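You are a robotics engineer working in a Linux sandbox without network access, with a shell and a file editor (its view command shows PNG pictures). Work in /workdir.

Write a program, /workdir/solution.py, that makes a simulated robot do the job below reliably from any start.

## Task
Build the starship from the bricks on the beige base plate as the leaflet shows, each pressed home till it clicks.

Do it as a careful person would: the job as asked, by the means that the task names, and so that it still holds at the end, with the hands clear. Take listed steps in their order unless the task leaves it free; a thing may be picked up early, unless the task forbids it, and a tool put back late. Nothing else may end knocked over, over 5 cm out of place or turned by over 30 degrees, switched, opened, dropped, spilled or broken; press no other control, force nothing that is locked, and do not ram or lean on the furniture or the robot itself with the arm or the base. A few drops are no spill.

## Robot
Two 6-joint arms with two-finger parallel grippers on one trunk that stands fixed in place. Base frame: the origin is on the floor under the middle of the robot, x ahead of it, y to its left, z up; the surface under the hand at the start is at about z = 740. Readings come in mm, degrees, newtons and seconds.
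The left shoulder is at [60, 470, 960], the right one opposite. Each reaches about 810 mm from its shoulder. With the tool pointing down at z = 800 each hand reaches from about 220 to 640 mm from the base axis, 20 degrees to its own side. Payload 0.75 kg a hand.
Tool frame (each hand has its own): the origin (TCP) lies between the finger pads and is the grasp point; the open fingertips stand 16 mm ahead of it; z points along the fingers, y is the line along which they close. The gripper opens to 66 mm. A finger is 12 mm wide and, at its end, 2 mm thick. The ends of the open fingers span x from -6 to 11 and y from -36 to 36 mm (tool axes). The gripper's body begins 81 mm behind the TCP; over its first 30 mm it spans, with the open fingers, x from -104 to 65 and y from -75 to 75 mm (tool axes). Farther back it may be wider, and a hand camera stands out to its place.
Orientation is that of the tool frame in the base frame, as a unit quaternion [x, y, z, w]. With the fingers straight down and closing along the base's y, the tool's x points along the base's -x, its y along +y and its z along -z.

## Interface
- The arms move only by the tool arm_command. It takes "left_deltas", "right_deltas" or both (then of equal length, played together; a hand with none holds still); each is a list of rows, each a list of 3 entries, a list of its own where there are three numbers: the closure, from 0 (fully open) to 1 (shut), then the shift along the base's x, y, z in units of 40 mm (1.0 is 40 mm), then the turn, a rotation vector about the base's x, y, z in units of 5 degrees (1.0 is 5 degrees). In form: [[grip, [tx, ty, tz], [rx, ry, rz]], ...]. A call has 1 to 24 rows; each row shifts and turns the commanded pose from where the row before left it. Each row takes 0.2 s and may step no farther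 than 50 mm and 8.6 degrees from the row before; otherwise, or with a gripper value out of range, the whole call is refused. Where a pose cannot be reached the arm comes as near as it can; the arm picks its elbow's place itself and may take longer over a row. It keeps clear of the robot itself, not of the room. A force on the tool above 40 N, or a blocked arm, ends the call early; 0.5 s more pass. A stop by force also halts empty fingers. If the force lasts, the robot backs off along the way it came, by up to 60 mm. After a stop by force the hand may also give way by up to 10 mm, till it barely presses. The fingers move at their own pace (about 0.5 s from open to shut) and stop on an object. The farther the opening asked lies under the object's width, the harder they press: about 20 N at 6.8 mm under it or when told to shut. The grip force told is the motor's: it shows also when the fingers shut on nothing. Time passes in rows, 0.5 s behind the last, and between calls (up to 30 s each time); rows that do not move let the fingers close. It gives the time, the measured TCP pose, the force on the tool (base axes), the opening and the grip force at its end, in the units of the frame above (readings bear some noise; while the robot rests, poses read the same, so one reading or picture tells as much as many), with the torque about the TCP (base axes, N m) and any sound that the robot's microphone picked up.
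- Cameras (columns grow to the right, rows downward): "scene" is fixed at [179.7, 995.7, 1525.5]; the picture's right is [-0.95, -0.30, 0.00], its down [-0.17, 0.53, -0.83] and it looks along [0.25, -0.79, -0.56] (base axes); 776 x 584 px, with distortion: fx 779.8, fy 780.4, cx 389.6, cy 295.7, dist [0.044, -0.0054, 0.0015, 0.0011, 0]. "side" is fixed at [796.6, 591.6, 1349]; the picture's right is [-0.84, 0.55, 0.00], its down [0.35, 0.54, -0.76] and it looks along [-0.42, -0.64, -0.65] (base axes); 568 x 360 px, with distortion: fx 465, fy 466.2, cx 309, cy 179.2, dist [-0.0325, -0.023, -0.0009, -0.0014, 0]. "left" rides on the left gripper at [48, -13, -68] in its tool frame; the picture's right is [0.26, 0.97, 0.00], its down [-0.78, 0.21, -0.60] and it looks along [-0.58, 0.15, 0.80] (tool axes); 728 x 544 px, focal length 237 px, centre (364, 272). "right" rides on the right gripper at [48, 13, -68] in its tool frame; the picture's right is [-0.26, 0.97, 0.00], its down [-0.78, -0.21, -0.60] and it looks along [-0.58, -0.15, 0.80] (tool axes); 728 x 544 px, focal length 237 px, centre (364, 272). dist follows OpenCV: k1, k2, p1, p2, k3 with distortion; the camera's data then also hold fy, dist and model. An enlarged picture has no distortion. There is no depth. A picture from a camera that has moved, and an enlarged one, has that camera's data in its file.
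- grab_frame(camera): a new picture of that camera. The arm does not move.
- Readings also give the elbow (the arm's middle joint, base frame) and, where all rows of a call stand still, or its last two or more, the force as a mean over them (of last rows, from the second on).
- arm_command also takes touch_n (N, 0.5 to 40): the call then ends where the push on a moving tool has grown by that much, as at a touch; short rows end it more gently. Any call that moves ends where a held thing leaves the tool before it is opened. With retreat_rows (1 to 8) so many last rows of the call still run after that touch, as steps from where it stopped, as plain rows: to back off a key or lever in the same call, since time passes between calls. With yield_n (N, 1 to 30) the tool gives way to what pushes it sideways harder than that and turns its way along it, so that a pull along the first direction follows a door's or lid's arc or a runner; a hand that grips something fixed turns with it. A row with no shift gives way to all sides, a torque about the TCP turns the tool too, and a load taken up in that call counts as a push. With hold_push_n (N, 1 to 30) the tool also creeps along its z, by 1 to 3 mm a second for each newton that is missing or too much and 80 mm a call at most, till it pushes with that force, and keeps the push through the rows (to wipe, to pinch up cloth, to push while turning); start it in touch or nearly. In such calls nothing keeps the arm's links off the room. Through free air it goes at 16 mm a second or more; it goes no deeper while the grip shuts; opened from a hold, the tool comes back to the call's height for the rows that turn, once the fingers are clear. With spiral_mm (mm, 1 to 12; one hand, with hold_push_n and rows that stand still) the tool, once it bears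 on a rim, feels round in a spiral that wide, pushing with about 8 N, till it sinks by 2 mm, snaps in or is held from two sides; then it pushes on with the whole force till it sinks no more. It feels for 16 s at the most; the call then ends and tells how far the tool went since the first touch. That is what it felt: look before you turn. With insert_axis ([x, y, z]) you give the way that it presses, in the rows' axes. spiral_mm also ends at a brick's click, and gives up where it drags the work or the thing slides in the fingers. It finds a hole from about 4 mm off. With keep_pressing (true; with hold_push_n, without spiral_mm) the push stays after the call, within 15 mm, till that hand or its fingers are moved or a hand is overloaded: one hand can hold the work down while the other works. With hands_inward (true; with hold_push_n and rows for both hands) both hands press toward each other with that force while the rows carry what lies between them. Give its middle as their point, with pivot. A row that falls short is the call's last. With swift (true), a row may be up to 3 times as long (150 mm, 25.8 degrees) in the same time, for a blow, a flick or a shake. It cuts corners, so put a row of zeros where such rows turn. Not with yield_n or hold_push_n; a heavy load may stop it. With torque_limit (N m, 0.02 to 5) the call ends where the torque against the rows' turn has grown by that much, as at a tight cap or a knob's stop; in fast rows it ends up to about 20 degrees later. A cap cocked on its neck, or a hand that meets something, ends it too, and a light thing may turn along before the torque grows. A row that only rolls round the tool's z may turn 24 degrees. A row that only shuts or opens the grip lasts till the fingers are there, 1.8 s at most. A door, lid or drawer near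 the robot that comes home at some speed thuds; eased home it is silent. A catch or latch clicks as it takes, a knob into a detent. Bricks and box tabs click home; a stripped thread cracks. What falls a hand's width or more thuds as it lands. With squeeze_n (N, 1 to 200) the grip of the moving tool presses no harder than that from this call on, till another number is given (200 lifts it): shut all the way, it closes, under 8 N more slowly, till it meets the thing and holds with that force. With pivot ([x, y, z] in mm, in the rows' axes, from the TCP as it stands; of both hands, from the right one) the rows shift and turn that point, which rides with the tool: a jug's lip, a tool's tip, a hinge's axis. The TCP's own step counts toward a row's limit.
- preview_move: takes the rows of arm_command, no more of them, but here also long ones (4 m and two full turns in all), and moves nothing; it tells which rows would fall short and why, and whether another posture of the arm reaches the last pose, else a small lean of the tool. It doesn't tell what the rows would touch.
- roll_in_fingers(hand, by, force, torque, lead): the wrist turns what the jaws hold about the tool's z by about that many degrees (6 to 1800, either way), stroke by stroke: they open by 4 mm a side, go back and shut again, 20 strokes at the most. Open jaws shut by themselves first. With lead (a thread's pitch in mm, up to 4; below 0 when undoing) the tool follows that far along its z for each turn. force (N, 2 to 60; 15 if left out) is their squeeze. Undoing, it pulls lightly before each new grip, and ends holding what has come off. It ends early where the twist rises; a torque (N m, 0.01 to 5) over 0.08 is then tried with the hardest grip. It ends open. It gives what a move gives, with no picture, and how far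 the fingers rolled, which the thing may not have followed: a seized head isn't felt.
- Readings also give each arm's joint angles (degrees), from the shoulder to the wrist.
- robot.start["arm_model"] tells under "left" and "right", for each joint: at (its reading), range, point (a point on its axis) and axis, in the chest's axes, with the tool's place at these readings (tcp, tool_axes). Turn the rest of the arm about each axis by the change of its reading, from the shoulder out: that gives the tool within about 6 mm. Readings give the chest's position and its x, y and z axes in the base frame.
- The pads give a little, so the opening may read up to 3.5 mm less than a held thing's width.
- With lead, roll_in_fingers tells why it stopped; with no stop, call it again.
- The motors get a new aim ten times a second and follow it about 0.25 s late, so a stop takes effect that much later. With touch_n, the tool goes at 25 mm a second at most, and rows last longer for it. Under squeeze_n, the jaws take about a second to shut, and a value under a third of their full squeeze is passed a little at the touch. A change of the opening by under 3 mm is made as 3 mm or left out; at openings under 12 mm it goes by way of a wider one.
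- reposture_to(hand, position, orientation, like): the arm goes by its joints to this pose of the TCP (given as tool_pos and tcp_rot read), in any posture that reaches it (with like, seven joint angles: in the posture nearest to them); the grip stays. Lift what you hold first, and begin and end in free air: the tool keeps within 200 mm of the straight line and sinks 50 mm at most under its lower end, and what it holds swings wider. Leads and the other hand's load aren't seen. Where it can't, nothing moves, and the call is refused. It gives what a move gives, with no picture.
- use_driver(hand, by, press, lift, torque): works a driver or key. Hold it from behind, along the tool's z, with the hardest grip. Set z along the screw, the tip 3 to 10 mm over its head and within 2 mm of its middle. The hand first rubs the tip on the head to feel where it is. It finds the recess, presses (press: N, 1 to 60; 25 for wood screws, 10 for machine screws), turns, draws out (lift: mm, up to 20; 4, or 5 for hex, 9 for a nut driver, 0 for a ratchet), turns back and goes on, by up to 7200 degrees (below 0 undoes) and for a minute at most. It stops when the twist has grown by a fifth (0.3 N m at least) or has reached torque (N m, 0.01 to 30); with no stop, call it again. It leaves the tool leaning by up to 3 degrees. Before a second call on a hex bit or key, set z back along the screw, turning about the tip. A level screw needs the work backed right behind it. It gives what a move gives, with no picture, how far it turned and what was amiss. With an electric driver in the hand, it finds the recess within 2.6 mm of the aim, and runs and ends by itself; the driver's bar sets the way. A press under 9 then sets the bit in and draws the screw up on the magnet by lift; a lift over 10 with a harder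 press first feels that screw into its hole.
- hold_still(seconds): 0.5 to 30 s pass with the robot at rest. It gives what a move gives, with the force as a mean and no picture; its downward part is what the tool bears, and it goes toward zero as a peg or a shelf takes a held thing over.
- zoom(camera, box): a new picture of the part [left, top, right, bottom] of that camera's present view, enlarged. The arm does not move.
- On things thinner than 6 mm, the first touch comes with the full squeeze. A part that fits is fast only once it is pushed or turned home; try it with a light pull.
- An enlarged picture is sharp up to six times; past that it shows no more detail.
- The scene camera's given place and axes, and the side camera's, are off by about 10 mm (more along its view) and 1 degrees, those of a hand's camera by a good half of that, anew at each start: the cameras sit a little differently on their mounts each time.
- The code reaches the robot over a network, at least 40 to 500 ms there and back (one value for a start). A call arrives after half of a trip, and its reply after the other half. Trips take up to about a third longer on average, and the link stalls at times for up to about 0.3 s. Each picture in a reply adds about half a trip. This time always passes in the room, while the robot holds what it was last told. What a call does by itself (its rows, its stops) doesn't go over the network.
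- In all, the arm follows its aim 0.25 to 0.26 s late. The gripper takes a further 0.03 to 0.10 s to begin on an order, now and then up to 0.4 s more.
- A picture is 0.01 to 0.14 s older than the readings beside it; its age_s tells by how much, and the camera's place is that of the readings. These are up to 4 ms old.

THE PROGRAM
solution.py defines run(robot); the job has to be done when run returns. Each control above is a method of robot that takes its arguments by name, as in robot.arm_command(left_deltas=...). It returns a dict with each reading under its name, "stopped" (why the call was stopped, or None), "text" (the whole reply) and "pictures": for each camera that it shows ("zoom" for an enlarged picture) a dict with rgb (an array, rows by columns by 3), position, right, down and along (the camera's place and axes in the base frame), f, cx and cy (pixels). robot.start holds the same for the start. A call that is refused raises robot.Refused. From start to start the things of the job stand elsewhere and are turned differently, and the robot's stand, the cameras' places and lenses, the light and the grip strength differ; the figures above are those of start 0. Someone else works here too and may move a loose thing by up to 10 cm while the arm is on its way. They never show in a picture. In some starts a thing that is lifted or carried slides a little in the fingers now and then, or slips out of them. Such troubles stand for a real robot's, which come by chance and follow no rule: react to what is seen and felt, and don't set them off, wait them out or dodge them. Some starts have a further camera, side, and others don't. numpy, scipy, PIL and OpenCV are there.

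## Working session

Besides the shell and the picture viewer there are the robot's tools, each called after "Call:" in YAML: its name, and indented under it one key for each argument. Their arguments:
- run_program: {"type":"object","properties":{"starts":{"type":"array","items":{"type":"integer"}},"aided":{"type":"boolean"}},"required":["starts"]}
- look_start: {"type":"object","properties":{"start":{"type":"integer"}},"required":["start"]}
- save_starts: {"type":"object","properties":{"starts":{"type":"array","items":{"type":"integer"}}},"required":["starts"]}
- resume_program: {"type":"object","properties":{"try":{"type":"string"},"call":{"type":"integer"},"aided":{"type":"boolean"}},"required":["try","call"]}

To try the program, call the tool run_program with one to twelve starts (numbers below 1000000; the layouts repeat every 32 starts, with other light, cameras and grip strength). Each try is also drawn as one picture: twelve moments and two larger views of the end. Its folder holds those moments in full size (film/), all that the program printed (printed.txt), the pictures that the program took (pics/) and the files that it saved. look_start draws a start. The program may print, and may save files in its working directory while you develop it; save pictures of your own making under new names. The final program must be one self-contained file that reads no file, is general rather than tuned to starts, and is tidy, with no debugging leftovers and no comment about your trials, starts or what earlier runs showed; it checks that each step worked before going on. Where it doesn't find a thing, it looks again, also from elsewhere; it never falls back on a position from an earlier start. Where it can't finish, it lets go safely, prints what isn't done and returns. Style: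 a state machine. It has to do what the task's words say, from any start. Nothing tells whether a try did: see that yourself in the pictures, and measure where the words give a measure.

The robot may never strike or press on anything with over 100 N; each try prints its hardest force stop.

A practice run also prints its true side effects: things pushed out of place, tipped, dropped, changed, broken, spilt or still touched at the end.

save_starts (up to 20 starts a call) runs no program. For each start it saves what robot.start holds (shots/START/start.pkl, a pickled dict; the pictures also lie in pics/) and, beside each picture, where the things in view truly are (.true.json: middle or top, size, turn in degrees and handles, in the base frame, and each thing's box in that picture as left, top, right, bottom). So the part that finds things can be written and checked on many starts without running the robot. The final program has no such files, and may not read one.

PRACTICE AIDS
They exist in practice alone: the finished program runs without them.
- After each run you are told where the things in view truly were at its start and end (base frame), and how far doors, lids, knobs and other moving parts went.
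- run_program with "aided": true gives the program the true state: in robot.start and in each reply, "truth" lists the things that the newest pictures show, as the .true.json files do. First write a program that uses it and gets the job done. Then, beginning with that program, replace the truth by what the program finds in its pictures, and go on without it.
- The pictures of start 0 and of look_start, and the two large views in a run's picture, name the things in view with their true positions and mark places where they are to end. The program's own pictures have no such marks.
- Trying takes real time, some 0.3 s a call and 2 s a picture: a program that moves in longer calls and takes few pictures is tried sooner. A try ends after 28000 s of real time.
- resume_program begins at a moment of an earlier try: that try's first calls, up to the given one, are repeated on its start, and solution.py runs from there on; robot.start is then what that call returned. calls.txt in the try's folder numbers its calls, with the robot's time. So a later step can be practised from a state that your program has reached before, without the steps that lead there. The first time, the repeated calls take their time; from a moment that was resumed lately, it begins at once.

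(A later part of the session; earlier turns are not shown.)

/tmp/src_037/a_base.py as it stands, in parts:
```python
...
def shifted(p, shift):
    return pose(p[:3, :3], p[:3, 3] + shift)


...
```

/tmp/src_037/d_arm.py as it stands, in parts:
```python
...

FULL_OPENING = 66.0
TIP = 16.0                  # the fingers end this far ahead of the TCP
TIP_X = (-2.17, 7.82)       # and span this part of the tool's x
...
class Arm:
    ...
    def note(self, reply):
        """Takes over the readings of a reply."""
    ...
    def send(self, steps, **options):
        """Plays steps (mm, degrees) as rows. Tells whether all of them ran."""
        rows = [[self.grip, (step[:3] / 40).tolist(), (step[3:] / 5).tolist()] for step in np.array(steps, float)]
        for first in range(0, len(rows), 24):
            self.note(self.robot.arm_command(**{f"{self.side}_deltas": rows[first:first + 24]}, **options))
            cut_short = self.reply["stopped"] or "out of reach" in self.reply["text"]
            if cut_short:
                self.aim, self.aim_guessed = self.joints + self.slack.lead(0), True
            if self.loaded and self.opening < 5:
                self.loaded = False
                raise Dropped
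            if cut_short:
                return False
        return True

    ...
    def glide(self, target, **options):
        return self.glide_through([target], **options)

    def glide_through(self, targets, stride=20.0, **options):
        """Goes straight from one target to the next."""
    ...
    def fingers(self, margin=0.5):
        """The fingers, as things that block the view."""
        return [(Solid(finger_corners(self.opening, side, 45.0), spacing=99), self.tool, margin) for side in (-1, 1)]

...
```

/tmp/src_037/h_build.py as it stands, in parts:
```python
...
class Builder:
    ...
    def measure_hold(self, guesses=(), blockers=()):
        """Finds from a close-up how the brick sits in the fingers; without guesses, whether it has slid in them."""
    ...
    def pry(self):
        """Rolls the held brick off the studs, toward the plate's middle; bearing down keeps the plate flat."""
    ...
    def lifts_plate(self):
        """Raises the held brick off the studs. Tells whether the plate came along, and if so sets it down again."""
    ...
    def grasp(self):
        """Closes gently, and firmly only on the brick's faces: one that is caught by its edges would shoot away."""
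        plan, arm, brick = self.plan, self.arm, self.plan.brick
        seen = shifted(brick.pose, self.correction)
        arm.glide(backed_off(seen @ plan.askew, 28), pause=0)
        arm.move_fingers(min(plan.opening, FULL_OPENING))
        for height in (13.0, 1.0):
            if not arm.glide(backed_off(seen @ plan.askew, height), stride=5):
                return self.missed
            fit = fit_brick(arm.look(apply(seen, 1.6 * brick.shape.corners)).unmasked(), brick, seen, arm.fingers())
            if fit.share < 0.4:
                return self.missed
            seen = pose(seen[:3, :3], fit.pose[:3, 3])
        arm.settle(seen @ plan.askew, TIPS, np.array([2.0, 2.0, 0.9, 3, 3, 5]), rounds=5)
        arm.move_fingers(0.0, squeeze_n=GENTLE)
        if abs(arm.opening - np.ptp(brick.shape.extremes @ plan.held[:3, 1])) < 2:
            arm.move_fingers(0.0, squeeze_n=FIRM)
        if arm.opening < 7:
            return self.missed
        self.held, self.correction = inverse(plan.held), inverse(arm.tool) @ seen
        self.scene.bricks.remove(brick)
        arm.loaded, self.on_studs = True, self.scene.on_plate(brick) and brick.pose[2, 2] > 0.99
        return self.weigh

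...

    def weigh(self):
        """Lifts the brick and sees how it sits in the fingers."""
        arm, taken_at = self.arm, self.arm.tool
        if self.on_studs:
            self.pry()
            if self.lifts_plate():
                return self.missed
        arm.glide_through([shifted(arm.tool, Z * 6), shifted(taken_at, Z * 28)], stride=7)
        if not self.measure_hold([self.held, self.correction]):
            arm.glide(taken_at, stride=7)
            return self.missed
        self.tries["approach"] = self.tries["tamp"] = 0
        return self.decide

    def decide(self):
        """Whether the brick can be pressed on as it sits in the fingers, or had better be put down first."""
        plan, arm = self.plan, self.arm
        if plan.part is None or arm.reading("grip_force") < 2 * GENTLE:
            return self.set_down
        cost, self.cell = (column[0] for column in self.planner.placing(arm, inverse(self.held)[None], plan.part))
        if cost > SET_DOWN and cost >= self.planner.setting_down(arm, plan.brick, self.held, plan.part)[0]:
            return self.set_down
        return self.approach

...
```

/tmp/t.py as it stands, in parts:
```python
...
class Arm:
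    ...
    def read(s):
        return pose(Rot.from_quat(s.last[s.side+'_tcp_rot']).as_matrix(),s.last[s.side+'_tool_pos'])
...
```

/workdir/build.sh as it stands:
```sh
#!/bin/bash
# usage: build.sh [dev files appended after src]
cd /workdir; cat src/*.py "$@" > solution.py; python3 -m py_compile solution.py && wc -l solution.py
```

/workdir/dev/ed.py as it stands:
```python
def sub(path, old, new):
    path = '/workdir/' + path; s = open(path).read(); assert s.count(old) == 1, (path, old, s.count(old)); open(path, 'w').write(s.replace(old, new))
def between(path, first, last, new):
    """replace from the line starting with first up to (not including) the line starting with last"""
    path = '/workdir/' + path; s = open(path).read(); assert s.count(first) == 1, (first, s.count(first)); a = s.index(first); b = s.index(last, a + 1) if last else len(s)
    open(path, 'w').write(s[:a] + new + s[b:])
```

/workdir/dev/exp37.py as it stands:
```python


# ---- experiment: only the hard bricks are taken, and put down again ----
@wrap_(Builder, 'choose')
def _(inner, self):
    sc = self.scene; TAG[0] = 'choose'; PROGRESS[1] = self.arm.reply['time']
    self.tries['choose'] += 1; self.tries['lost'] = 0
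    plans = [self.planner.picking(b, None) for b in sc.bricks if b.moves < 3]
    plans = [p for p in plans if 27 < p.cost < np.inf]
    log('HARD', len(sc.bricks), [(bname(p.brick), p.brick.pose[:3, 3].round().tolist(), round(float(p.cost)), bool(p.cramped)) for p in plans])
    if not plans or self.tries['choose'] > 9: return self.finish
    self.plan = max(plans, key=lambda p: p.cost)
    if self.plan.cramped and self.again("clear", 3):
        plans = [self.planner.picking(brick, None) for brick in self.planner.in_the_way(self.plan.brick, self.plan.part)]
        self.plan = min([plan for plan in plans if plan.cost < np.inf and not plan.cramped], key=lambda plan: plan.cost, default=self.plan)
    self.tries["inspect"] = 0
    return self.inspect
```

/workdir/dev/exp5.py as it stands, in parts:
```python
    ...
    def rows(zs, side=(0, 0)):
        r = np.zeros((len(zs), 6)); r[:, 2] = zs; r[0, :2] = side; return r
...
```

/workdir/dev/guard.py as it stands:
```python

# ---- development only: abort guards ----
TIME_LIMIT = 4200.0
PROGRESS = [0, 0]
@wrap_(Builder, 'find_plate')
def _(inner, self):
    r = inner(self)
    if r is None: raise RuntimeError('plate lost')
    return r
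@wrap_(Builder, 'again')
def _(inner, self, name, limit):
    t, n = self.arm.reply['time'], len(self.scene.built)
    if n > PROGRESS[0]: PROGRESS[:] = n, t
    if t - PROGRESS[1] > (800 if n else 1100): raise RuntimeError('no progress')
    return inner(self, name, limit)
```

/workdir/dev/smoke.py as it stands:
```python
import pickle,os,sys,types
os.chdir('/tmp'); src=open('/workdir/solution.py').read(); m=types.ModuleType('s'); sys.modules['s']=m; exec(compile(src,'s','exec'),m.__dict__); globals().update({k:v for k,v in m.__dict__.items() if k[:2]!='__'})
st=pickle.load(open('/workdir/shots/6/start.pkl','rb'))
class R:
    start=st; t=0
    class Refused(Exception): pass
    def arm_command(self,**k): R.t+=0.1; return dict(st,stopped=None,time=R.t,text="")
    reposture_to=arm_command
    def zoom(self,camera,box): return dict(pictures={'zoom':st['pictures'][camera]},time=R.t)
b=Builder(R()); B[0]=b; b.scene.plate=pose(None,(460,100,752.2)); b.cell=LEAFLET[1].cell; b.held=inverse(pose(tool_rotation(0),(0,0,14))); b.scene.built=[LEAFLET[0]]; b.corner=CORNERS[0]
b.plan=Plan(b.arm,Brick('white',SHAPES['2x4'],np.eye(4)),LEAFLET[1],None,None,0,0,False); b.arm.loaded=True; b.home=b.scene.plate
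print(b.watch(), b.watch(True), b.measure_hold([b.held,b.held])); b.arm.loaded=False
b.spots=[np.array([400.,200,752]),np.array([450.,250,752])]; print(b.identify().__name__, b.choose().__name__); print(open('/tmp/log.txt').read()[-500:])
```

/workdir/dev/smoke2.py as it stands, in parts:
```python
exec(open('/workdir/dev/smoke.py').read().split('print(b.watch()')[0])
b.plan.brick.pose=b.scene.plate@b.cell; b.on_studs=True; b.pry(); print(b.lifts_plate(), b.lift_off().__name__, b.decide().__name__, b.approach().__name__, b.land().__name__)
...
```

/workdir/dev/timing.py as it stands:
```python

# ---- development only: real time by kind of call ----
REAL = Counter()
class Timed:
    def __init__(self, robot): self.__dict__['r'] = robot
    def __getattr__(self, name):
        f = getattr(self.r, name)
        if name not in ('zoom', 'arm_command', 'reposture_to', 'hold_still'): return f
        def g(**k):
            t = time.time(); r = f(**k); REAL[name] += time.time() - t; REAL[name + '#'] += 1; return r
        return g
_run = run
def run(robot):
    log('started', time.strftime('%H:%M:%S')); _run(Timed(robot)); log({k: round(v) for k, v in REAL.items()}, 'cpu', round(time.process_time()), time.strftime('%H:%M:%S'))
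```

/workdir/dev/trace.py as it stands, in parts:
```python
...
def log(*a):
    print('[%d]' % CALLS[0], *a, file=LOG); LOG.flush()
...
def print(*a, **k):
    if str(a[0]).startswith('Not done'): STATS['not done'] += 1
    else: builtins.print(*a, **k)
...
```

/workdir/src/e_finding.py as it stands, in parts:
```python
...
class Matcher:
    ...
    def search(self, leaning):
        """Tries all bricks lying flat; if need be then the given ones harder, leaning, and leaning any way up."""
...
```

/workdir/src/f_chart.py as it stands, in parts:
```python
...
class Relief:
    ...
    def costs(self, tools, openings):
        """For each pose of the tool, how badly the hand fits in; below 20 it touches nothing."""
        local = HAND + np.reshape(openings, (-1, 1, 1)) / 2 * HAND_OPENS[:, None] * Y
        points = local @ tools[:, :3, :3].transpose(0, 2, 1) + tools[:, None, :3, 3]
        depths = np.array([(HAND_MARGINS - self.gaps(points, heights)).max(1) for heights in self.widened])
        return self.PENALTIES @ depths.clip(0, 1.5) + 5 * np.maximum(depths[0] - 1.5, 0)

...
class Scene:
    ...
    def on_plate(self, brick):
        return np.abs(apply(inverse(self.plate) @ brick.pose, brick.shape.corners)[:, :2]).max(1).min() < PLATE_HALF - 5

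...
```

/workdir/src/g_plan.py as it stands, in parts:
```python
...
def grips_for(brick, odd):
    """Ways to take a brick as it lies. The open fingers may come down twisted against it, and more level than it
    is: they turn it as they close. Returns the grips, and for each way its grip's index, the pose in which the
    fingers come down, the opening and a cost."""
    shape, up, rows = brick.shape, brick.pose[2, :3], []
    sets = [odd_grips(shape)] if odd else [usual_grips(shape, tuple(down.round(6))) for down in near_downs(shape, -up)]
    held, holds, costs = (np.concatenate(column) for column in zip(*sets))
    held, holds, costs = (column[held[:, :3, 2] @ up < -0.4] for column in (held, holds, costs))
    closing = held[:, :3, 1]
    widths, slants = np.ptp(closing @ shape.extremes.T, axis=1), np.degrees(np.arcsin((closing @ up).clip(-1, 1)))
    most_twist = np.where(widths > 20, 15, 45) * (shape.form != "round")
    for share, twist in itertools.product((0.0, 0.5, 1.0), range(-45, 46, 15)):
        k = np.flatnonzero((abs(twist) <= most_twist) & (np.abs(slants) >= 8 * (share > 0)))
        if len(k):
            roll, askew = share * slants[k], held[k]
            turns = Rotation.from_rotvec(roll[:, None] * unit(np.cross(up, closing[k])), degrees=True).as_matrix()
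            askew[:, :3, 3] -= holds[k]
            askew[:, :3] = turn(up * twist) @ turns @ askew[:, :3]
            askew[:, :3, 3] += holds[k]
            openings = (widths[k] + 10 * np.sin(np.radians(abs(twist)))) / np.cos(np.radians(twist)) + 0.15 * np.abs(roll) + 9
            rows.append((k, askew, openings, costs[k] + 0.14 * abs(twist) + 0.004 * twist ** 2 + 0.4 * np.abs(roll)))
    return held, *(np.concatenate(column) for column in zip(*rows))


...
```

```bash
cd /workdir/dev; cat > /tmp/w/e2.py <<'EOF'
import sys; sys.path.insert(0,'/workdir/dev')
from ed import *
sub('src/d_arm.py','''            if self.loaded and self.opening < 5:
''','''            if self.loaded and self.opening < min(5, 0.6 * opening):
''')
sub('src/d_arm.py','''            self.note(self.robot.arm_command(**{f"{self.side}_deltas": rows[first:first + 24]}, **options))
''','''            opening = self.opening
            self.note(self.robot.arm_command(**{f"{self.side}_deltas": rows[first:first + 24]}, **options))
''')
EOF
grep -h -B3 -A1 "DROPPED" ../runs/03[4-7]*/log.txt | grep -v "text" | cut -c1-140 | head -70; grep -n "left the tool" -r ../runs/03[2-7]*/calls.txt | head -3
```

```text
[148]    setting_down 10.2 [551. 135. 771.] tilt 20 heading -45
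[149]      STOPPED stopped in row 14 (left hand): the held thing left the tool; the commanded pose is now the measured one
[149] DROPPED t=358 
[151] LOST t=362 
--
[177]    hold True 0.43 [-4.8  0.1  1.1 30.   1.7 30.8] y 0.11 w 15.5 0.1
[177] SET_DOWN t=305 
[177]    setting_down 38.9 [387.  25. 777.] tilt -40 heading 59
[178] DROPPED t=307 
[180] LOST t=310 
--
[594] SET_DOWN t=860 
[594]    setting_down 12.6 [382.  15. 770.] tilt 5 heading -105
[595]      STOPPED stopped in row 6 (left hand): the held thing left the tool; the commanded pose is now the measured one
[595] DROPPED t=863 
[597] LOST t=866 
--
[1034]    setting_down 13.6 [382.   3. 771.] tilt 5 heading -75
[1035]      STOPPED stopped in row 15 (left hand): the held thing left the tool; the commanded pose is now the measured one
[1035] DROPPED t=1489 
[1037] LOST t=1492 
--
[1093]    close 200 8.1 26.7 t=1760.6 width 15.8 axis [-1.  0.  0.]
[1094]      STOPPED stopped in row 3 (left hand): the held thing left the tool; the commanded pose is now the measured one
[1094] DROPPED t=1762 
[1096] LOST t=1765 
--
[255]    hold True 0.80 [-0.1 -0.2 -0.4  1.4 -1.3  0.7] y -0.23 w 14.6 29.6
[255]    corners [(1, -1)] tilt 18 heading 2 bearing 44 J [ 49.  56.  56. -14.  54.  52.] away [1. 0.]
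[256] INJECT drop white 2x3 slope at [-31.8 -31.1  44.5] built 2
[257] DROPPED t=435 
[259] LOST t=438 
--
[273]    hold True 0.83 [ 0.8  0.  -0.1 -0.2 -0.1 -0. ] y 0.04 w 14.8 22.0
[273]    corners [(1, 1), (-1, 1), (-1, -1), (1, -1)] tilt 0 heading 6 bearing 37 J [38. 38. 91.  1. 49. 34.] away [0. 0.]
[274] INJECT drop white 2x4 at [35.7  8.  40.9] built 3
[275] DROPPED t=415 
[277] LOST t=418 
--
[636]    hold True 0.80 [-1.4  0.  -0.8 -0.3 -0.6  0.1] y 0.04 w 14.8 21.7
[636]    corners [(1, 1), (-1, 1), (-1, -1), (1, -1)] tilt 0 heading 97 bearing 44 J [ 46.  44.  76.   0.  58. -49.] away [0. 0.]
[637] INJECT drop grey 2x6 at [18.2 16.9 44.7] built 7
[638] DROPPED t=943 
[640] LOST t=946 
--
[922]    corners [(1, -1)] tilt 0 heading 7 bearing 39 J [40. 51. 63.  0. 65. 35.] away [1. 0.]
[924]      travel miss [ 3.7  1.5  5.4  0.4 -0.7 -0.2] joints [40. 45. 70. 13. 66. 30.]
[924] INJECT drop white 2x2 slope at [-17.2  21.   38.8] built 11
[925] DROPPED t=1325 
[927] LOST t=1328 
--
[1329]    hold True 0.91 [-1.   0.1  0.  -0.4 -0.3  0.1] y 0.06 w 14.8 22.0
[1329]    corners [(1, -1), (1, 1)] tilt 0 heading 7 bearing 40 J [40. 44. 74.  1. 61. 35.] away [1. 0.]
[1330] INJECT drop blue 2x2 slope at [ 4.   5.3 51.5] built 15
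[1331] DROPPED t=2081 
[1333] LOST t=2084 
--
[171]    corners [(1, -1)] tilt 5 heading 1 bearing 40 J [42. 56. 54. -2. 66. 42.] away [1. 0.]
[172]      travel miss [ -2.   -0.6 -13.1  -1.    1.4  -0.1] joints [38. 68. 21. 10. 85. 37.]
[172] INJECT drop dark grey 2x4 at [37.8 33.7 57.4] built 1
[173] DROPPED t=333 
[175] LOST t=336 
--
[434]    hold True 0.88 [-0.5 -0.1  0.  -0.1  1.2 -0.3] y -0.12 w 14.5 33.1
[434]    corners [(1, -1), (1, 1)] tilt -3 heading 178 bearing 38 J [  39.   49.   68.   -1.   59. -137.] away [1. 0.]
[436] INJECT drop red 2x2 slope at [-21.8  37.7  44.5] built 5
[437] DROPPED t=735 
[439] LOST t=738 
--
[465]    close 6 18.8 3.8 t=791.8 width 15.8 axis [ 0. -1.  0.]
```

```bash
cd /workdir/dev; cat > /tmp/w/e2.py <<'EOF'
import sys; sys.path.insert(0,'/workdir/dev')
from ed import *
sub('src/d_arm.py','''            if self.loaded and self.opening < 5:
''','''            if self.loaded and self.opening < EMPTY_OPENING:
''')
sub('src/d_arm.py','''FULL_OPENING = 66.0
''','''FULL_OPENING, EMPTY_OPENING = 66.0, 1.5
''')
sub('src/h_build.py','''        if arm.opening < 7:
            return self.missed
''','''        if arm.opening < (7 if self.scene.on_plate(brick) else EMPTY_OPENING):
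            return self.missed
''')
between('src/h_build.py','''    def weigh(self):''','''    def decide(self):''','''    def weigh(self):
        """Lifts the brick and sees how it sits in the fingers. One that is caught askew is put down in the open;
        on the plate, where the fingers may have caught the ship, they let go on the spot."""
        arm, taken_at = self.arm, self.arm.tool
        if self.on_studs:
            self.pry()
            if self.lifts_plate():
                return self.missed
        arm.glide_through([shifted(arm.tool, Z * 6), shifted(taken_at, Z * 28)], stride=7)
        self.tries["approach"] = self.tries["tamp"] = 0
        if self.measure_hold([self.held, self.correction]):
            return self.decide
        if not self.scene.on_plate(self.plan.brick):
            return self.set_down
        arm.glide(taken_at, stride=7)
        return self.missed

''')
EOF
python3 /tmp/w/e2.py; grep -B12 -A8 "hold False" ../runs/035_start66/log.txt | grep -A20 "^\[55[0-9]" | cut -c1-200 | head -30;  grep -B12 -A8 "hold False" ../runs/036_start112/log.txt | grep -A20 "^\[12[23][0-9]" | cut -c1-200 | head -30
```

```text
[550]    push 2 F [1.7, -3.0, -0.1]
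[550] RELEASE t=1038 
[553]    verify   out [0.30 -0.28] h -0.68 rot [-1.7  0.1 -0.6] mid h -0.52 mis 0.56 b 0.75 pl 0.71 0.83 [-2.2  0.5 -0.4 -0. ] Fz -4.6
[553] ACCEPT t=1042 {'click': 1, 'pop': 0}
[553] CHOOSE t=1042 built 6, loose 13 drift [-7.1 -3.4  3.4]
[553] INSPECT t=1042 red 2x2 slope for 5 at [721. 298. 745.]: left cost 25.4 tilt 34 heading -33 twist 29 opening 33
[555]    id 555 [721. 298. 745.] red 2x2 slope 0.90 [ 2.  -0.7 -0.5] down [-0. -0. -1.] 1.5s
[555] GRASP t=1048 red 2x2 slope for 5 at [722. 297. 745.]: left cost 25.7 tilt 35 heading -33 twist 29 opening 33 corr [ 0.5 -0.2 -0.5]
[561]    settle True 0 [-0.5 -0.5  0.1 -0.   0.1  0. ]
[562]    close 6 15.2 6.6 t=1061.3 width 15.8 axis [0. 1. 0.]
[563]    close 200 14.8 21.0 t=1063.1 width 15.8 axis [0. 1. 0.]
[565]    hold False 0.90 [0. 0. 0. 0. 0. 0.] y 0.00 w 14.8 21.6
[566] MISSED t=1068 
[569]    id 569 [724. 299. 744.] red 2x2 slope 0.80 [ 8.4 -5.1 -2. ] down [ 0. -0. -1.] 1.6s
[569] CHOOSE t=1073 built 6, loose 13 drift [-7.1 -3.4  3.4]
[569] INSPECT t=1073 red 2x2 slope for 5 at [730. 295. 745.]: left cost 26.6 tilt 34 heading -15 twist 14 opening 28
[571]    id 571 [730. 295. 745.] red 2x2 slope 0.90 [ 1.2 -0.3 -0.6] down [-0. -0. -1.] 1.3s
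[571] GRASP t=1079 red 2x2 slope for 5 at [731. 295. 745.]: left cost 27.5 tilt 35 heading -16 twist 14 opening 28 corr [ 0.6 -0.1 -0.6]
[582]    settle True 5 [ 1.3 -0.  -0.5 -0.3 -1.2  0.1]
[583]    close 6 15.5 6.5 t=1097.9 width 15.8 axis [0. 1. 0.]
[1220]    id 1220 [381.  15. 754.] blue 2x2 slope 0.94 [ 2.5 -0.3 -0.5] down [0.6 0.  0.8] 1.3s
[1220] CHOOSE t=2292 built 15, loose 4 drift [ 3.1 13.  -0.4]
[1220] INSPECT t=2292 blue 2x2 slope for 11 at [384.  15. 753.]: left cost 38.0 tilt -35 heading 43 twist 29 opening 33
[1223]    id 1223 [384.  15. 753.] blue 2x2 slope 0.92 [-0.1  1.2  0.2] down [0.6 0.  0.8] 1.3s
[1223] GRASP t=2302 blue 2x2 slope for 11 at [384.  16. 753.]: left cost 37.9 tilt -35 heading 43 twist 29 opening 33 corr [ 0.  -0.   0.2]
[1230]    settle True 1 [-0.4  0.2  0.3  0.5 -0.4 -0.3]
[1231]    close 6 15.6 6.9 t=2316.5 width 15.8 axis [0. 1. 0.]
[1232]    close 200 14.9 31.7 t=2317.8 width 15.8 axis [0. 1. 0.]
[1234]    hold False 0.92 [0. 0. 0. 0. 0. 0.] y 0.00 w 14.9 32.4
[1235] MISSED t=2323 
[1238]    id 1238 [384.  14. 754.] blue 2x2 slope 0.86 [-3.3 -3.4 -1.6] down [ 0.6 -0.   0.8] 1.4s
[1238] CHOOSE t=2326 built 15, loose 4 drift [ 3.1 13.  -0.4]
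[1238] INSPECT t=2326 blue 2x2 slope for 11 at [381.  11. 753.]: left cost 40.4 tilt 45 heading -135 twist 0 opening 24
[1241]    id 1241 [381.  11. 753.] blue 2x2 slope 0.97 [-0.4 -0.5  0.4] down [0.7 0.  0.8] 1.3s
[1241] GRASP t=2337 blue 2x2 slope for 11 at [380.  10. 753.]: left cost 40.4 tilt 44 heading -135 twist 0 opening 24 corr [0.2 0.4 0.4]
[1247]    settle True 0 [-0.7  0.  -0.2  0.  -0.   0.1]
[1248]    close 6 15.6 8.2 t=2349.0 width 15.8 axis [ 0. -1.  0.]
```

```bash
cat > /tmp/w/tw.py <<'EOF'
import glob,re,collections
S=collections.defaultdict(lambda:[0,0])
for f in sorted(glob.glob('/workdir/runs/03[1-9]*/log.txt')+glob.glob('/workdir/runs/04*/log.txt')):
    L=open(f).read().split('\n')
    for i,l in enumerate(L):
        m=re.search(r'GRASP t=\d+ (.*) for .* tilt (-?\d+) heading .* twist (\d+)',l)
        if not m: continue
        name=m[1].split(' ',2 if m[1].startswith('dark') else 1)[-1]; tw=int(m[3]); ok=None; ax=''
        for k in L[i+1:i+14]:
            a=re.search(r'axis \[(.*)\]',k)
            if a: ax='XYZ'[[abs(float(v))>0.7 for v in a[1].split()].index(True)] if any(abs(float(v))>0.7 for v in a[1].split()) else '?'
            if 'close 200' in k: firm=True
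            if 'hold True' in k: ok=True; break
            if re.search('MISSED|DROPPED|hold False',k): ok=False; break
        if ok is None: continue
        key=(name,ax,round(tw/15)*15); S[key][0]+=ok; S[key][1]+=1
for k in sorted(S): print(k,'%d/%d'%tuple(S[k]),'<--'*(S[k][0]<S[k][1]))
EOF
python3 /tmp/w/tw.py | paste - - - | column -t -s$'\t'
```

```text
bash: column: command not found
```

```bash
python3 /tmp/w/tw.py | tr -d "()'," | paste - - - - 
```

```text
2x2  0 20/20 	2x2 X 0 13/13 	2x2 Y 0 30/30 	2x2 slope  0 212/212 
2x2 slope  15 9/9 	2x2 slope  30 4/6 <--	2x2 slope  45 1/2 <--	2x2 slope X 0 43/44 <--
2x2 slope X 15 4/6 <--	2x2 slope X 30 1/2 <--	2x2 slope X 45 0/1 <--	2x2 slope Y 0 237/237 
2x2 slope Y 15 15/16 <--	2x2 slope Y 30 3/6 <--	2x2 slope Y 45 1/6 <--	2x2 slope Z 0 1/3 <--
2x2 slope Z 15 2/4 <--	2x2 slope Z 30 0/2 <--	2x3  0 16/16 	2x3  30 0/1 <--
2x3 Y 0 33/33 	2x3 Y 30 1/1 	2x3 slope  0 73/73 	2x3 slope  15 6/6 
2x3 slope  30 2/3 <--	2x3 slope  45 1/2 <--	2x3 slope X 0 29/29 	2x3 slope X 15 3/3 
2x3 slope Y 0 66/66 	2x3 slope Y 15 1/1 	2x3 slope Y 30 1/1 	2x3 slope Y 45 0/2 <--
2x3 slope Y 60 0/1 <--	2x4  0 80/80 	2x4  15 1/1 	2x4  30 1/1 
2x4  45 3/3 	2x4 X 0 24/24 	2x4 X 15 4/4 	2x4 Y 0 177/177 
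2x4 Y 15 5/5 	2x4 Y 30 6/7 <--	2x4 Y 45 5/5 	2x6  0 38/38 
2x6 X 0 26/26 	2x6 Y 0 76/76 	2x6 Y 15 2/2 	round  0 32/35 <--
round ? 0 4/4 	round X 0 31/31 	round Y 0 52/52 	
```

```bash
cd /workdir/dev; cat > /tmp/w/e3.py <<'EOF'
import sys; sys.path.insert(0,'/workdir/dev')
from ed import *
sub('src/g_plan.py','''            rows.append((k, askew, openings, costs[k] + 0.14 * abs(twist) + 0.004 * twist ** 2 + 0.4 * np.abs(roll)))
''','''            risk = 0.14 * abs(twist) + (0.004 if shape.length > 3 else 0.012) * twist ** 2 + 0.4 * np.abs(roll)
            rows.append((k, askew, openings, costs[k] + risk))
''')
EOF
python3 /tmp/w/e3.py; cat hard2.py; python3 /tmp/w/opts.py 037_start48 147 618 131 2
```

```text
"""Plays the order of picks through on each layout's first scene and lists the hard ones."""
from hard1 import *
S=first_scenes()
for k in ([int(a) for a in sys.argv[1:]] or sorted(S)):
    sc=scene_of(*S[k]); pl=Planner(sc,arms); rows=[]
    while len(sc.built)<19:
        left=[p for p in LEAFLET if p not in sc.built]
        plans=[(pl.picking(b,None),p) for p in left for b in sc.bricks if p.step==left[0].step and same_kind(b,p)]
        if not plans: rows.append('     no brick for %s'%left[0]); sc.built.append(left[0]); continue
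        p,part=min(plans,key=lambda e:e[0].cost); b=p.brick
        if p.cost>42 or p.cramped: rows.append('     step %d %s %s %s down %s: %s'%(part.step,b.colour,b.shape.name,b.pose[:3,3].round(),(-b.pose[2,:3]).round(1),show(p).split(' tips')[0]))
        sc.bricks.remove(b); sc.built.append(part)
    if rows: print(k,S[k]); print('\n'.join(rows),flush=True)
[[ 337.1 -365.1  749. ]
 [ 338.8  279.2  749. ]
 [ 604.3 -365.8  749. ]
 [ 606.   278.5  749. ]]
brick [617.7 132.2 744.8] axes [[-0.64, -0.77, 0.0], [0.77, -0.64, -0.0], [0.0, 0.0, 1.0]]
usu left X n 155 tot 38 = grip 22.3 tilt 2.4 setdown 9.0 strain 2.0 room 2.2 tilt 29 head -9 roll 0 turn 29 tips [[0.0, 9.0, 1.4], [0.0, 0.4, -3.6]] joints [35.0, 60.0, 56.0, -20.0, 39.0, 38.0] 560
usu left X n 155 tot 39 = grip 22.3 tilt 1.8 setdown 8.6 strain 4.2 room 1.9 tilt 24 head -9 roll 0 turn 29 tips [[0.0, 8.8, 0.6], [0.0, -0.3, -3.6]] joints [34.0, 63.0, 48.0, -14.0, 47.0, 32.0] 575
usu left Y n 93 tot 46 = grip 30.6 tilt 3.0 setdown 9.4 strain 2.9 room 0.0 tilt 34 head 5 roll 0 turn 45 tips [[-8.2, 0.0, 4.7], [-0.1, 0.0, -1.0]] joints [38.0, 61.0, 55.0, -35.0, 43.0, 65.0] 562
usu left Y n 93 tot 46 = grip 30.6 tilt 2.4 setdown 8.9 strain 4.3 room 0.0 tilt 29 head 5 roll 0 turn 45 tips [[-8.0, 0.0, 4.0], [0.6, 0.0, -1.0]] joints [37.0, 63.0, 49.0, -27.0, 49.0, 57.0] 573
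odd left X n 1079 tot 94 = grip 25.2 tilt 2.4 setdown 9.0 strain 1.6 room 55.9 tilt 29 head -24 roll 0 turn 14 tips [[0.0, 11.9, -0.6], [0.0, 3.3, -5.6]] joints [33.0, 59.0, 58.0, -7.0, 34.0, 13.0] 556
odd left X n 1079 tot 97 = grip 19.7 tilt 2.4 setdown 9.0 strain 1.8 room 64.5 tilt 29 head -24 roll 0 turn 14 tips [[0.0, 12.9, -2.4], [0.0, 4.3, -7.4]] joints [33.0, 59.0, 58.0, -7.0, 34.0, 13.0] 557
odd left Y n 497 tot 56 = grip 40.6 tilt 2.4 setdown 8.9 strain 4.1 room 0.0 tilt 29 head 5 roll 0 turn 45 tips [[-12.0, -0.0, 1.2], [-3.4, -0.0, -3.8]] joints [37.0, 62.0, 50.0, -27.0, 48.0, 57.0] 572
odd left Y n 497 tot 56 = grip 39.8 tilt 2.4 setdown 8.9 strain 4.0 room 1.3 tilt 29 head 5 roll 0 turn 45 tips [[-9.0, -0.0, 2.3], [-0.4, -0.0, -2.7]] joints [37.0, 62.0, 50.0, -27.0, 48.0, 57.0] 572
```

```bash
cd /workdir; sed -i 's/b.moves < 3/b.moves < 7/; s/self.tries\[.choose.\] > 9/self.tries["choose"] > 12/' dev/exp37.py; ./build.sh dev/snap.py dev/trace.py dev/guard.py dev/timing.py dev/exp37.py; cd dev; timeout 500 python3 smoke.py | tail -5
```

```text
2768 solution.py
[8]      resync
[10]      travel miss [ 119.2  149.6 -126.9   -4.   -12.   -29.2] joints [52. 19. 80. -0. 82. 52.]
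[11]    id 11 [450. 250. 752.] none 0.8s
[11] HARD 0 []
```

Call:
run_program:
  starts: [7,39,71,103,48,80,112,45]
  aided: true

```text
start 7: the program ran to its end; ended at 407 s after 195 calls; force stops 0; side effects: none; picture: runs/038_start7/film.png
truly, at the start (base frame, mm): beige base plate middle [462.0, -40.0, 751.0], turned -88.0 degrees; dark grey two-by-four brick middle [293.0, 98.0, 746.0], turned -68.0 degrees; dark grey two-by-four brick middle [482.0, 48.0, 755.0], turned -172.0 degrees; white two-by-three sloped brick middle [523.0, -229.0, 755.0], turned -148.0 degrees; white two-by-four brick middle [586.0, -395.0, 746.0], turned 37.0 degrees; white two-by-four brick middle [350.0, -77.0, 755.0], turned -169.0 degrees; red two-by-two sloped brick middle [449.0, 121.0, 755.0], turned 10.0 degrees; red two-by-two sloped brick middle [377.0, -21.0, 755.0], turned -19.0 degrees; grey two-by-six brick middle [516.0, -426.0, 746.0], turned -175.0 degrees; grey two-by-six brick middle [483.0, 120.0, 755.0], turned 87.0 degrees; black two-by-two brick middle [415.0, 162.0, 755.0], turned -124.0 degrees; white two-by-three brick middle [346.0, -133.0, 755.0], turned 18.0 degrees; white two-by-two sloped brick middle [487.0, 356.0, 746.0], turned 112.0 degrees; black round brick middle [460.0, -281.0, 755.0], turned 156.0 degrees; black round brick middle [480.0, 188.0, 755.0], turned 95.0 degrees; red two-by-four brick middle [422.0, 352.0, 746.0], turned 6.0 degrees
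truly, at the end (base frame, mm): beige base plate middle [462.0, -40.0, 751.0], turned -88.0 degrees; dark grey two-by-four brick middle [293.0, 98.0, 746.0], turned -68.0 degrees; dark grey two-by-four brick middle [482.0, 48.0, 755.0], turned -172.0 degrees; white two-by-three sloped brick middle [523.0, -229.0, 755.0], turned -148.0 degrees; white two-by-four brick middle [586.0, -395.0, 746.0], turned 37.0 degrees; white two-by-four brick middle [350.0, -77.0, 755.0], turned -169.0 degrees; red two-by-two sloped brick middle [449.0, 121.0, 755.0], turned 10.0 degrees; red two-by-two sloped brick middle [377.0, -21.0, 755.0], turned -19.0 degrees; grey two-by-six brick middle [516.0, -426.0, 746.0], turned -175.0 degrees; grey two-by-six brick middle [483.0, 120.0, 755.0], turned 87.0 degrees; black two-by-two brick middle [415.0, 162.0, 755.0], turned -124.0 degrees; white two-by-three brick middle [346.0, -133.0, 755.0], turned 18.0 degrees; white two-by-two sloped brick middle [487.0, 356.0, 746.0], turned 112.0 degrees; black round brick middle [460.0, -281.0, 755.0], turned 156.0 degrees; black round brick middle [480.0, 188.0, 755.0], turned 95.0 degrees; red two-by-four brick middle [422.0, 352.0, 746.0], turned 6.0 degrees
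built 0 t=407 real=568 grasp=4 missed=0 set_down=3 dropped=1 lost=2 search=0 regrip=0 land=0 hook=0 level=0 press=0 lift_off=0 tug=0 tamp=0 stop=1

start 39: the program ran to its end; ended at 308 s after 151 calls; force stops 0; side effects: none; picture: runs/038_start39/film.png
truly, at the start (base frame, mm): beige base plate middle [462.0, -41.0, 751.0], turned -88.0 degrees; dark grey two-by-four brick middle [293.0, 98.0, 746.0], turned -68.0 degrees; dark grey two-by-four brick middle [482.0, 48.0, 755.0], turned -172.0 degrees; white two-by-three sloped brick middle [523.0, -229.0, 755.0], turned -148.0 degrees; white two-by-four brick middle [586.0, -395.0, 746.0], turned 37.0 degrees; white two-by-four brick middle [350.0, -77.0, 755.0], turned -169.0 degrees; red two-by-two sloped brick middle [449.0, 121.0, 755.0], turned 10.0 degrees; red two-by-two sloped brick middle [377.0, -21.0, 755.0], turned -19.0 degrees; grey two-by-six brick middle [516.0, -426.0, 746.0], turned -175.0 degrees; grey two-by-six brick middle [483.0, 120.0, 755.0], turned 87.0 degrees; black two-by-two brick middle [415.0, 162.0, 755.0], turned -124.0 degrees; white two-by-three brick middle [346.0, -133.0, 755.0], turned 18.0 degrees; white two-by-two sloped brick middle [488.0, 356.0, 746.0], turned 112.0 degrees; black round brick middle [460.0, -281.0, 755.0], turned 156.0 degrees; black round brick middle [480.0, 188.0, 755.0], turned 95.0 degrees; red two-by-four brick middle [422.0, 352.0, 746.0], turned 6.0 degrees
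truly, at the end (base frame, mm): beige base plate middle [462.0, -41.0, 751.0], turned -88.0 degrees; dark grey two-by-four brick middle [293.0, 98.0, 746.0], turned -68.0 degrees; dark grey two-by-four brick middle [482.0, 48.0, 755.0], turned -172.0 degrees; white two-by-three sloped brick middle [523.0, -229.0, 755.0], turned -148.0 degrees; white two-by-four brick middle [586.0, -395.0, 746.0], turned 37.0 degrees; white two-by-four brick middle [350.0, -77.0, 755.0], turned -169.0 degrees; red two-by-two sloped brick middle [449.0, 121.0, 755.0], turned 9.0 degrees; red two-by-two sloped brick middle [377.0, -21.0, 755.0], turned -19.0 degrees; grey two-by-six brick middle [516.0, -426.0, 746.0], turned -175.0 degrees; grey two-by-six brick middle [483.0, 120.0, 755.0], turned 87.0 degrees; black two-by-two brick middle [415.0, 162.0, 755.0], turned -124.0 degrees; white two-by-three brick middle [346.0, -133.0, 755.0], turned 18.0 degrees; white two-by-two sloped brick middle [488.0, 356.0, 746.0], turned 112.0 degrees; black round brick middle [460.0, -281.0, 755.0], turned 156.0 degrees; black round brick middle [480.0, 188.0, 755.0], turned 95.0 degrees; red two-by-four brick middle [422.0, 352.0, 746.0], turned 6.0 degrees
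built 0 t=307 real=445 grasp=3 missed=0 set_down=2 dropped=1 lost=1 search=0 regrip=0 land=0 hook=0 level=0 press=0 lift_off=0 tug=0 tamp=0 stop=1

start 71: the program ran to its end; ended at 465 s after 210 calls; force stops 0; side effects: none; picture: runs/038_start71/film.png
truly, at the start (base frame, mm): beige base plate middle [462.0, -41.0, 751.0], turned -88.0 degrees; dark grey two-by-four brick middle [293.0, 98.0, 746.0], turned -68.0 degrees; dark grey two-by-four brick middle [482.0, 48.0, 755.0], turned -172.0 degrees; white two-by-three sloped brick middle [523.0, -229.0, 755.0], turned -148.0 degrees; white two-by-four brick middle [586.0, -395.0, 746.0], turned 37.0 degrees; white two-by-four brick middle [350.0, -77.0, 755.0], turned -169.0 degrees; red two-by-two sloped brick middle [449.0, 121.0, 755.0], turned 10.0 degrees; red two-by-two sloped brick middle [377.0, -21.0, 755.0], turned -19.0 degrees; grey two-by-six brick middle [516.0, -426.0, 746.0], turned -175.0 degrees; grey two-by-six brick middle [483.0, 120.0, 755.0], turned 87.0 degrees; black two-by-two brick middle [415.0, 162.0, 755.0], turned -124.0 degrees; white two-by-three brick middle [346.0, -133.0, 755.0], turned 18.0 degrees; white two-by-two sloped brick middle [488.0, 356.0, 746.0], turned 112.0 degrees; black round brick middle [460.0, -281.0, 755.0], turned 156.0 degrees; black round brick middle [480.0, 188.0, 755.0], turned 95.0 degrees; red two-by-four brick middle [422.0, 352.0, 746.0], turned 6.0 degrees
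truly, at the end (base frame, mm): beige base plate middle [462.0, -41.0, 751.0], turned -88.0 degrees; dark grey two-by-four brick middle [293.0, 98.0, 746.0], turned -68.0 degrees; dark grey two-by-four brick middle [404.0, 94.0, 755.0], turned -180.0 degrees; white two-by-three sloped brick middle [523.0, -229.0, 755.0], turned -148.0 degrees; white two-by-four brick middle [586.0, -395.0, 746.0], turned 37.0 degrees; white two-by-four brick middle [350.0, -77.0, 755.0], turned -169.0 degrees; red two-by-two sloped brick middle [449.0, 121.0, 755.0], turned 10.0 degrees; red two-by-two sloped brick middle [377.0, -21.0, 755.0], turned -19.0 degrees; grey two-by-six brick middle [516.0, -426.0, 746.0], turned -175.0 degrees; grey two-by-six brick middle [483.0, 120.0, 755.0], turned 87.0 degrees; black two-by-two brick middle [415.0, 162.0, 755.0], turned -124.0 degrees; white two-by-three brick middle [346.0, -133.0, 755.0], turned 18.0 degrees; white two-by-two sloped brick middle [488.0, 356.0, 746.0], turned 112.0 degrees; black round brick middle [460.0, -281.0, 755.0], turned 156.0 degrees; black round brick middle [480.0, 188.0, 755.0], turned 95.0 degrees; red two-by-four brick middle [422.0, 352.0, 746.0], turned 6.0 degrees
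built 0 t=464 real=670 grasp=4 missed=0 set_down=4 dropped=0 lost=1 search=0 regrip=0 land=0 hook=0 level=0 press=0 lift_off=0 tug=0 tamp=0 stop=0

start 103: the program ran to its end; ended at 344 s after 173 calls; force stops 0; side effects: none; picture: runs/038_start103/film.png
truly, at the start (base frame, mm): beige base plate middle [462.0, -40.0, 751.0], turned -88.0 degrees; dark grey two-by-four brick middle [293.0, 98.0, 746.0], turned -68.0 degrees; dark grey two-by-four brick middle [482.0, 48.0, 755.0], turned -172.0 degrees; white two-by-three sloped brick middle [523.0, -229.0, 755.0], turned -148.0 degrees; white two-by-four brick middle [586.0, -395.0, 746.0], turned 37.0 degrees; white two-by-four brick middle [350.0, -77.0, 755.0], turned -169.0 degrees; red two-by-two sloped brick middle [449.0, 121.0, 755.0], turned 10.0 degrees; red two-by-two sloped brick middle [377.0, -21.0, 755.0], turned -19.0 degrees; grey two-by-six brick middle [516.0, -426.0, 746.0], turned -175.0 degrees; grey two-by-six brick middle [483.0, 120.0, 755.0], turned 87.0 degrees; black two-by-two brick middle [415.0, 162.0, 755.0], turned -124.0 degrees; white two-by-three brick middle [346.0, -133.0, 755.0], turned 18.0 degrees; white two-by-two sloped brick middle [487.0, 356.0, 746.0], turned 112.0 degrees; black round brick middle [460.0, -281.0, 755.0], turned 156.0 degrees; black round brick middle [480.0, 188.0, 755.0], turned 95.0 degrees; red two-by-four brick middle [422.0, 352.0, 746.0], turned 6.0 degrees
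truly, at the end (base frame, mm): beige base plate middle [462.0, -40.0, 751.0], turned -88.0 degrees; dark grey two-by-four brick middle [293.0, 98.0, 746.0], turned -68.0 degrees; dark grey two-by-four brick middle [482.0, 48.0, 755.0], turned -172.0 degrees; white two-by-three sloped brick middle [523.0, -229.0, 755.0], turned -148.0 degrees; white two-by-four brick middle [586.0, -395.0, 746.0], turned 37.0 degrees; white two-by-four brick middle [350.0, -77.0, 755.0], turned -169.0 degrees; red two-by-two sloped brick middle [449.0, 121.0, 755.0], turned 10.0 degrees; red two-by-two sloped brick middle [377.0, -21.0, 755.0], turned -19.0 degrees; grey two-by-six brick middle [516.0, -426.0, 746.0], turned -175.0 degrees; grey two-by-six brick middle [483.0, 120.0, 755.0], turned 87.0 degrees; black two-by-two brick middle [415.0, 162.0, 755.0], turned -124.0 degrees; white two-by-three brick middle [346.0, -133.0, 755.0], turned 18.0 degrees; white two-by-two sloped brick middle [487.0, 356.0, 746.0], turned 112.0 degrees; black round brick middle [460.0, -281.0, 755.0], turned 156.0 degrees; black round brick middle [480.0, 188.0, 755.0], turned 95.0 degrees; red two-by-four brick middle [422.0, 352.0, 746.0], turned 6.0 degrees
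built 0 t=344 real=489 grasp=4 missed=0 set_down=4 dropped=0 lost=0 search=0 regrip=0 land=0 hook=0 level=0 press=0 lift_off=0 tug=0 tamp=0 stop=0

start 48: the program ran to its end; ended at 363 s after 179 calls; force stops 0; side effects: none; picture: runs/038_start48/film.png
truly, at the start (base frame, mm): beige base plate middle [488.0, -48.0, 751.0], turned -90.0 degrees; dark grey two-by-four brick middle [434.0, -273.0, 755.0], turned -148.0 degrees; dark grey two-by-four brick middle [443.0, -322.0, 755.0], turned 71.0 degrees; white two-by-three sloped brick middle [377.0, -298.0, 755.0], turned -21.0 degrees; white two-by-four brick middle [566.0, -239.0, 755.0], turned 158.0 degrees; white two-by-four brick middle [482.0, -143.0, 755.0], turned -71.0 degrees; red two-by-two sloped brick middle [442.0, 129.0, 755.0], turned -163.0 degrees; red two-by-two sloped brick middle [582.0, -72.0, 755.0], turned -102.0 degrees; grey two-by-six brick middle [399.0, 85.0, 755.0], turned -34.0 degrees; grey two-by-six brick middle [508.0, 98.0, 755.0], turned 67.0 degrees; black two-by-two brick middle [427.0, 171.0, 755.0], turned -90.0 degrees; white two-by-three brick middle [600.0, -189.0, 755.0], turned -121.0 degrees; white two-by-two sloped brick middle [370.0, 240.0, 755.0], turned -169.0 degrees; black round brick middle [316.0, -127.0, 746.0], turned -72.0 degrees; black round brick middle [480.0, 188.0, 755.0], turned 95.0 degrees; red two-by-four brick middle [304.0, -47.0, 746.0], turned -89.0 degrees
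truly, at the end (base frame, mm): beige base plate middle [488.0, -48.0, 751.0], turned -90.0 degrees; dark grey two-by-four brick middle [434.0, -273.0, 755.0], turned -148.0 degrees; dark grey two-by-four brick middle [443.0, -322.0, 755.0], turned 71.0 degrees; white two-by-three sloped brick middle [377.0, -298.0, 755.0], turned -21.0 degrees; white two-by-four brick middle [566.0, -239.0, 755.0], turned 158.0 degrees; white two-by-four brick middle [482.0, -143.0, 755.0], turned -71.0 degrees; red two-by-two sloped brick middle [442.0, 129.0, 755.0], turned -163.0 degrees; red two-by-two sloped brick middle [582.0, -72.0, 755.0], turned -101.0 degrees; grey two-by-six brick middle [399.0, 85.0, 755.0], turned -34.0 degrees; grey two-by-six brick middle [508.0, 98.0, 755.0], turned 67.0 degrees; black two-by-two brick middle [427.0, 171.0, 755.0], turned -90.0 degrees; white two-by-three brick middle [600.0, -189.0, 755.0], turned -121.0 degrees; white two-by-two sloped brick middle [370.0, 240.0, 755.0], turned -169.0 degrees; black round brick middle [316.0, -127.0, 746.0], turned -72.0 degrees; black round brick middle [480.0, 188.0, 755.0], turned 95.0 degrees; red two-by-four brick middle [304.0, -47.0, 746.0], turned -89.0 degrees
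built 0 t=363 real=522 grasp=3 missed=0 set_down=2 dropped=1 lost=1 search=0 regrip=0 land=0 hook=0 level=0 press=0 lift_off=0 tug=0 tamp=0 stop=1

start 80: the program ran to its end; ended at 341 s after 152 calls; force stops 0; side effects: none; picture: runs/038_start80/film.png
truly, at the start (base frame, mm): beige base plate middle [488.0, -48.0, 751.0], turned -90.0 degrees; dark grey two-by-four brick middle [434.0, -273.0, 755.0], turned -148.0 degrees; dark grey two-by-four brick middle [443.0, -322.0, 755.0], turned 71.0 degrees; white two-by-three sloped brick middle [377.0, -298.0, 755.0], turned -21.0 degrees; white two-by-four brick middle [566.0, -239.0, 755.0], turned 158.0 degrees; white two-by-four brick middle [482.0, -143.0, 755.0], turned -71.0 degrees; red two-by-two sloped brick middle [442.0, 129.0, 755.0], turned -163.0 degrees; red two-by-two sloped brick middle [582.0, -72.0, 755.0], turned -102.0 degrees; grey two-by-six brick middle [399.0, 85.0, 755.0], turned -34.0 degrees; grey two-by-six brick middle [508.0, 98.0, 755.0], turned 67.0 degrees; black two-by-two brick middle [427.0, 171.0, 755.0], turned -90.0 degrees; white two-by-three brick middle [600.0, -189.0, 755.0], turned -121.0 degrees; white two-by-two sloped brick middle [370.0, 240.0, 755.0], turned -169.0 degrees; black round brick middle [316.0, -127.0, 746.0], turned -72.0 degrees; black round brick middle [480.0, 188.0, 755.0], turned 95.0 degrees; red two-by-four brick middle [304.0, -47.0, 746.0], turned -89.0 degrees
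truly, at the end (base frame, mm): beige base plate middle [488.0, -48.0, 751.0], turned -90.0 degrees; dark grey two-by-four brick middle [434.0, -273.0, 755.0], turned -148.0 degrees; dark grey two-by-four brick middle [443.0, -322.0, 755.0], turned 71.0 degrees; white two-by-three sloped brick middle [377.0, -298.0, 755.0], turned -21.0 degrees; white two-by-four brick middle [566.0, -239.0, 755.0], turned 158.0 degrees; white two-by-four brick middle [482.0, -143.0, 755.0], turned -71.0 degrees; red two-by-two sloped brick middle [442.0, 129.0, 755.0], turned -163.0 degrees; red two-by-two sloped brick middle [582.0, -72.0, 755.0], turned -101.0 degrees; grey two-by-six brick middle [399.0, 85.0, 755.0], turned -34.0 degrees; grey two-by-six brick middle [508.0, 98.0, 755.0], turned 67.0 degrees; black two-by-two brick middle [427.0, 171.0, 755.0], turned -90.0 degrees; white two-by-three brick middle [600.0, -189.0, 755.0], turned -121.0 degrees; white two-by-two sloped brick middle [370.0, 240.0, 755.0], turned -169.0 degrees; black round brick middle [316.0, -127.0, 746.0], turned -72.0 degrees; black round brick middle [480.0, 188.0, 755.0], turned 95.0 degrees; red two-by-four brick middle [304.0, -47.0, 746.0], turned -89.0 degrees
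built 0 t=340 real=486 grasp=2 missed=0 set_down=2 dropped=0 lost=0 search=0 regrip=0 land=0 hook=0 level=0 press=0 lift_off=0 tug=0 tamp=0 stop=0

start 112: the program ran to its end; ended at 336 s after 145 calls; force stops 0; side effects: none; picture: runs/038_start112/film.png
truly, at the start (base frame, mm): beige base plate middle [488.0, -48.0, 751.0], turned -90.0 degrees; dark grey two-by-four brick middle [434.0, -273.0, 755.0], turned -148.0 degrees; dark grey two-by-four brick middle [443.0, -322.0, 755.0], turned 71.0 degrees; white two-by-three sloped brick middle [377.0, -298.0, 755.0], turned -21.0 degrees; white two-by-four brick middle [566.0, -239.0, 755.0], turned 158.0 degrees; white two-by-four brick middle [482.0, -143.0, 755.0], turned -71.0 degrees; red two-by-two sloped brick middle [442.0, 129.0, 755.0], turned -163.0 degrees; red two-by-two sloped brick middle [582.0, -72.0, 755.0], turned -102.0 degrees; grey two-by-six brick middle [399.0, 85.0, 755.0], turned -34.0 degrees; grey two-by-six brick middle [508.0, 98.0, 755.0], turned 67.0 degrees; black two-by-two brick middle [427.0, 171.0, 755.0], turned -90.0 degrees; white two-by-three brick middle [600.0, -189.0, 755.0], turned -121.0 degrees; white two-by-two sloped brick middle [370.0, 240.0, 755.0], turned -169.0 degrees; black round brick middle [316.0, -127.0, 746.0], turned -72.0 degrees; black round brick middle [480.0, 188.0, 755.0], turned 95.0 degrees; red two-by-four brick middle [304.0, -47.0, 746.0], turned -89.0 degrees
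truly, at the end (base frame, mm): beige base plate middle [488.0, -48.0, 751.0], turned -90.0 degrees; dark grey two-by-four brick middle [434.0, -273.0, 755.0], turned -148.0 degrees; dark grey two-by-four brick middle [443.0, -322.0, 755.0], turned 71.0 degrees; white two-by-three sloped brick middle [377.0, -298.0, 755.0], turned -21.0 degrees; white two-by-four brick middle [566.0, -239.0, 755.0], turned 158.0 degrees; white two-by-four brick middle [482.0, -143.0, 755.0], turned -71.0 degrees; red two-by-two sloped brick middle [442.0, 129.0, 755.0], turned -163.0 degrees; red two-by-two sloped brick middle [582.0, -72.0, 755.0], turned -101.0 degrees; grey two-by-six brick middle [399.0, 85.0, 755.0], turned -34.0 degrees; grey two-by-six brick middle [508.0, 98.0, 755.0], turned 67.0 degrees; black two-by-two brick middle [427.0, 171.0, 755.0], turned -90.0 degrees; white two-by-three brick middle [600.0, -189.0, 755.0], turned -121.0 degrees; white two-by-two sloped brick middle [370.0, 240.0, 755.0], turned -169.0 degrees; black round brick middle [316.0, -127.0, 746.0], turned -72.0 degrees; black round brick middle [480.0, 188.0, 755.0], turned 95.0 degrees; red two-by-four brick middle [304.0, -47.0, 746.0], turned -89.0 degrees
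built 0 t=335 real=481 grasp=2 missed=0 set_down=2 dropped=0 lost=0 search=0 regrip=0 land=0 hook=0 level=0 press=0 lift_off=0 tug=0 tamp=0 stop=0

start 45: the program ran to its end; ended at 446 s after 212 calls; force stops 0; side effects: none; picture: runs/038_start45/film.png
truly, at the start (base frame, mm): beige base plate middle [467.0, -60.0, 751.0], turned -102.0 degrees; dark grey two-by-four brick middle [340.0, -38.0, 755.0], turned -11.0 degrees; dark grey two-by-four brick middle [636.0, 65.0, 746.0], turned 90.0 degrees; white two-by-three sloped brick middle [287.0, -265.0, 746.0], turned -47.0 degrees; white two-by-four brick middle [530.0, -251.0, 755.0], turned 87.0 degrees; white two-by-four brick middle [585.0, -178.0, 755.0], turned 82.0 degrees; red two-by-two sloped brick middle [429.0, 124.0, 755.0], turned -92.0 degrees; red two-by-two sloped brick middle [281.0, -216.0, 746.0], turned -19.0 degrees; grey two-by-six brick middle [303.0, -119.0, 746.0], turned -85.0 degrees; grey two-by-six brick middle [483.0, 120.0, 755.0], turned 87.0 degrees; black two-by-two brick middle [427.0, 171.0, 755.0], turned -90.0 degrees; white two-by-three brick middle [533.0, -307.0, 755.0], turned -31.0 degrees; white two-by-two sloped brick middle [517.0, 160.0, 755.0], turned -99.0 degrees; black round brick middle [324.0, -386.0, 746.0], turned -85.0 degrees; black round brick middle [480.0, 188.0, 755.0], turned 95.0 degrees; red two-by-four brick middle [554.0, 40.0, 755.0], turned -175.0 degrees
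truly, at the end (base frame, mm): 
built 0 t=446 real=630 grasp=5 missed=2 set_down=3 dropped=0 lost=2 search=0 regrip=0 land=0 hook=0 level=0 press=0 lift_off=0 tug=0 tamp=0 stop=1
```

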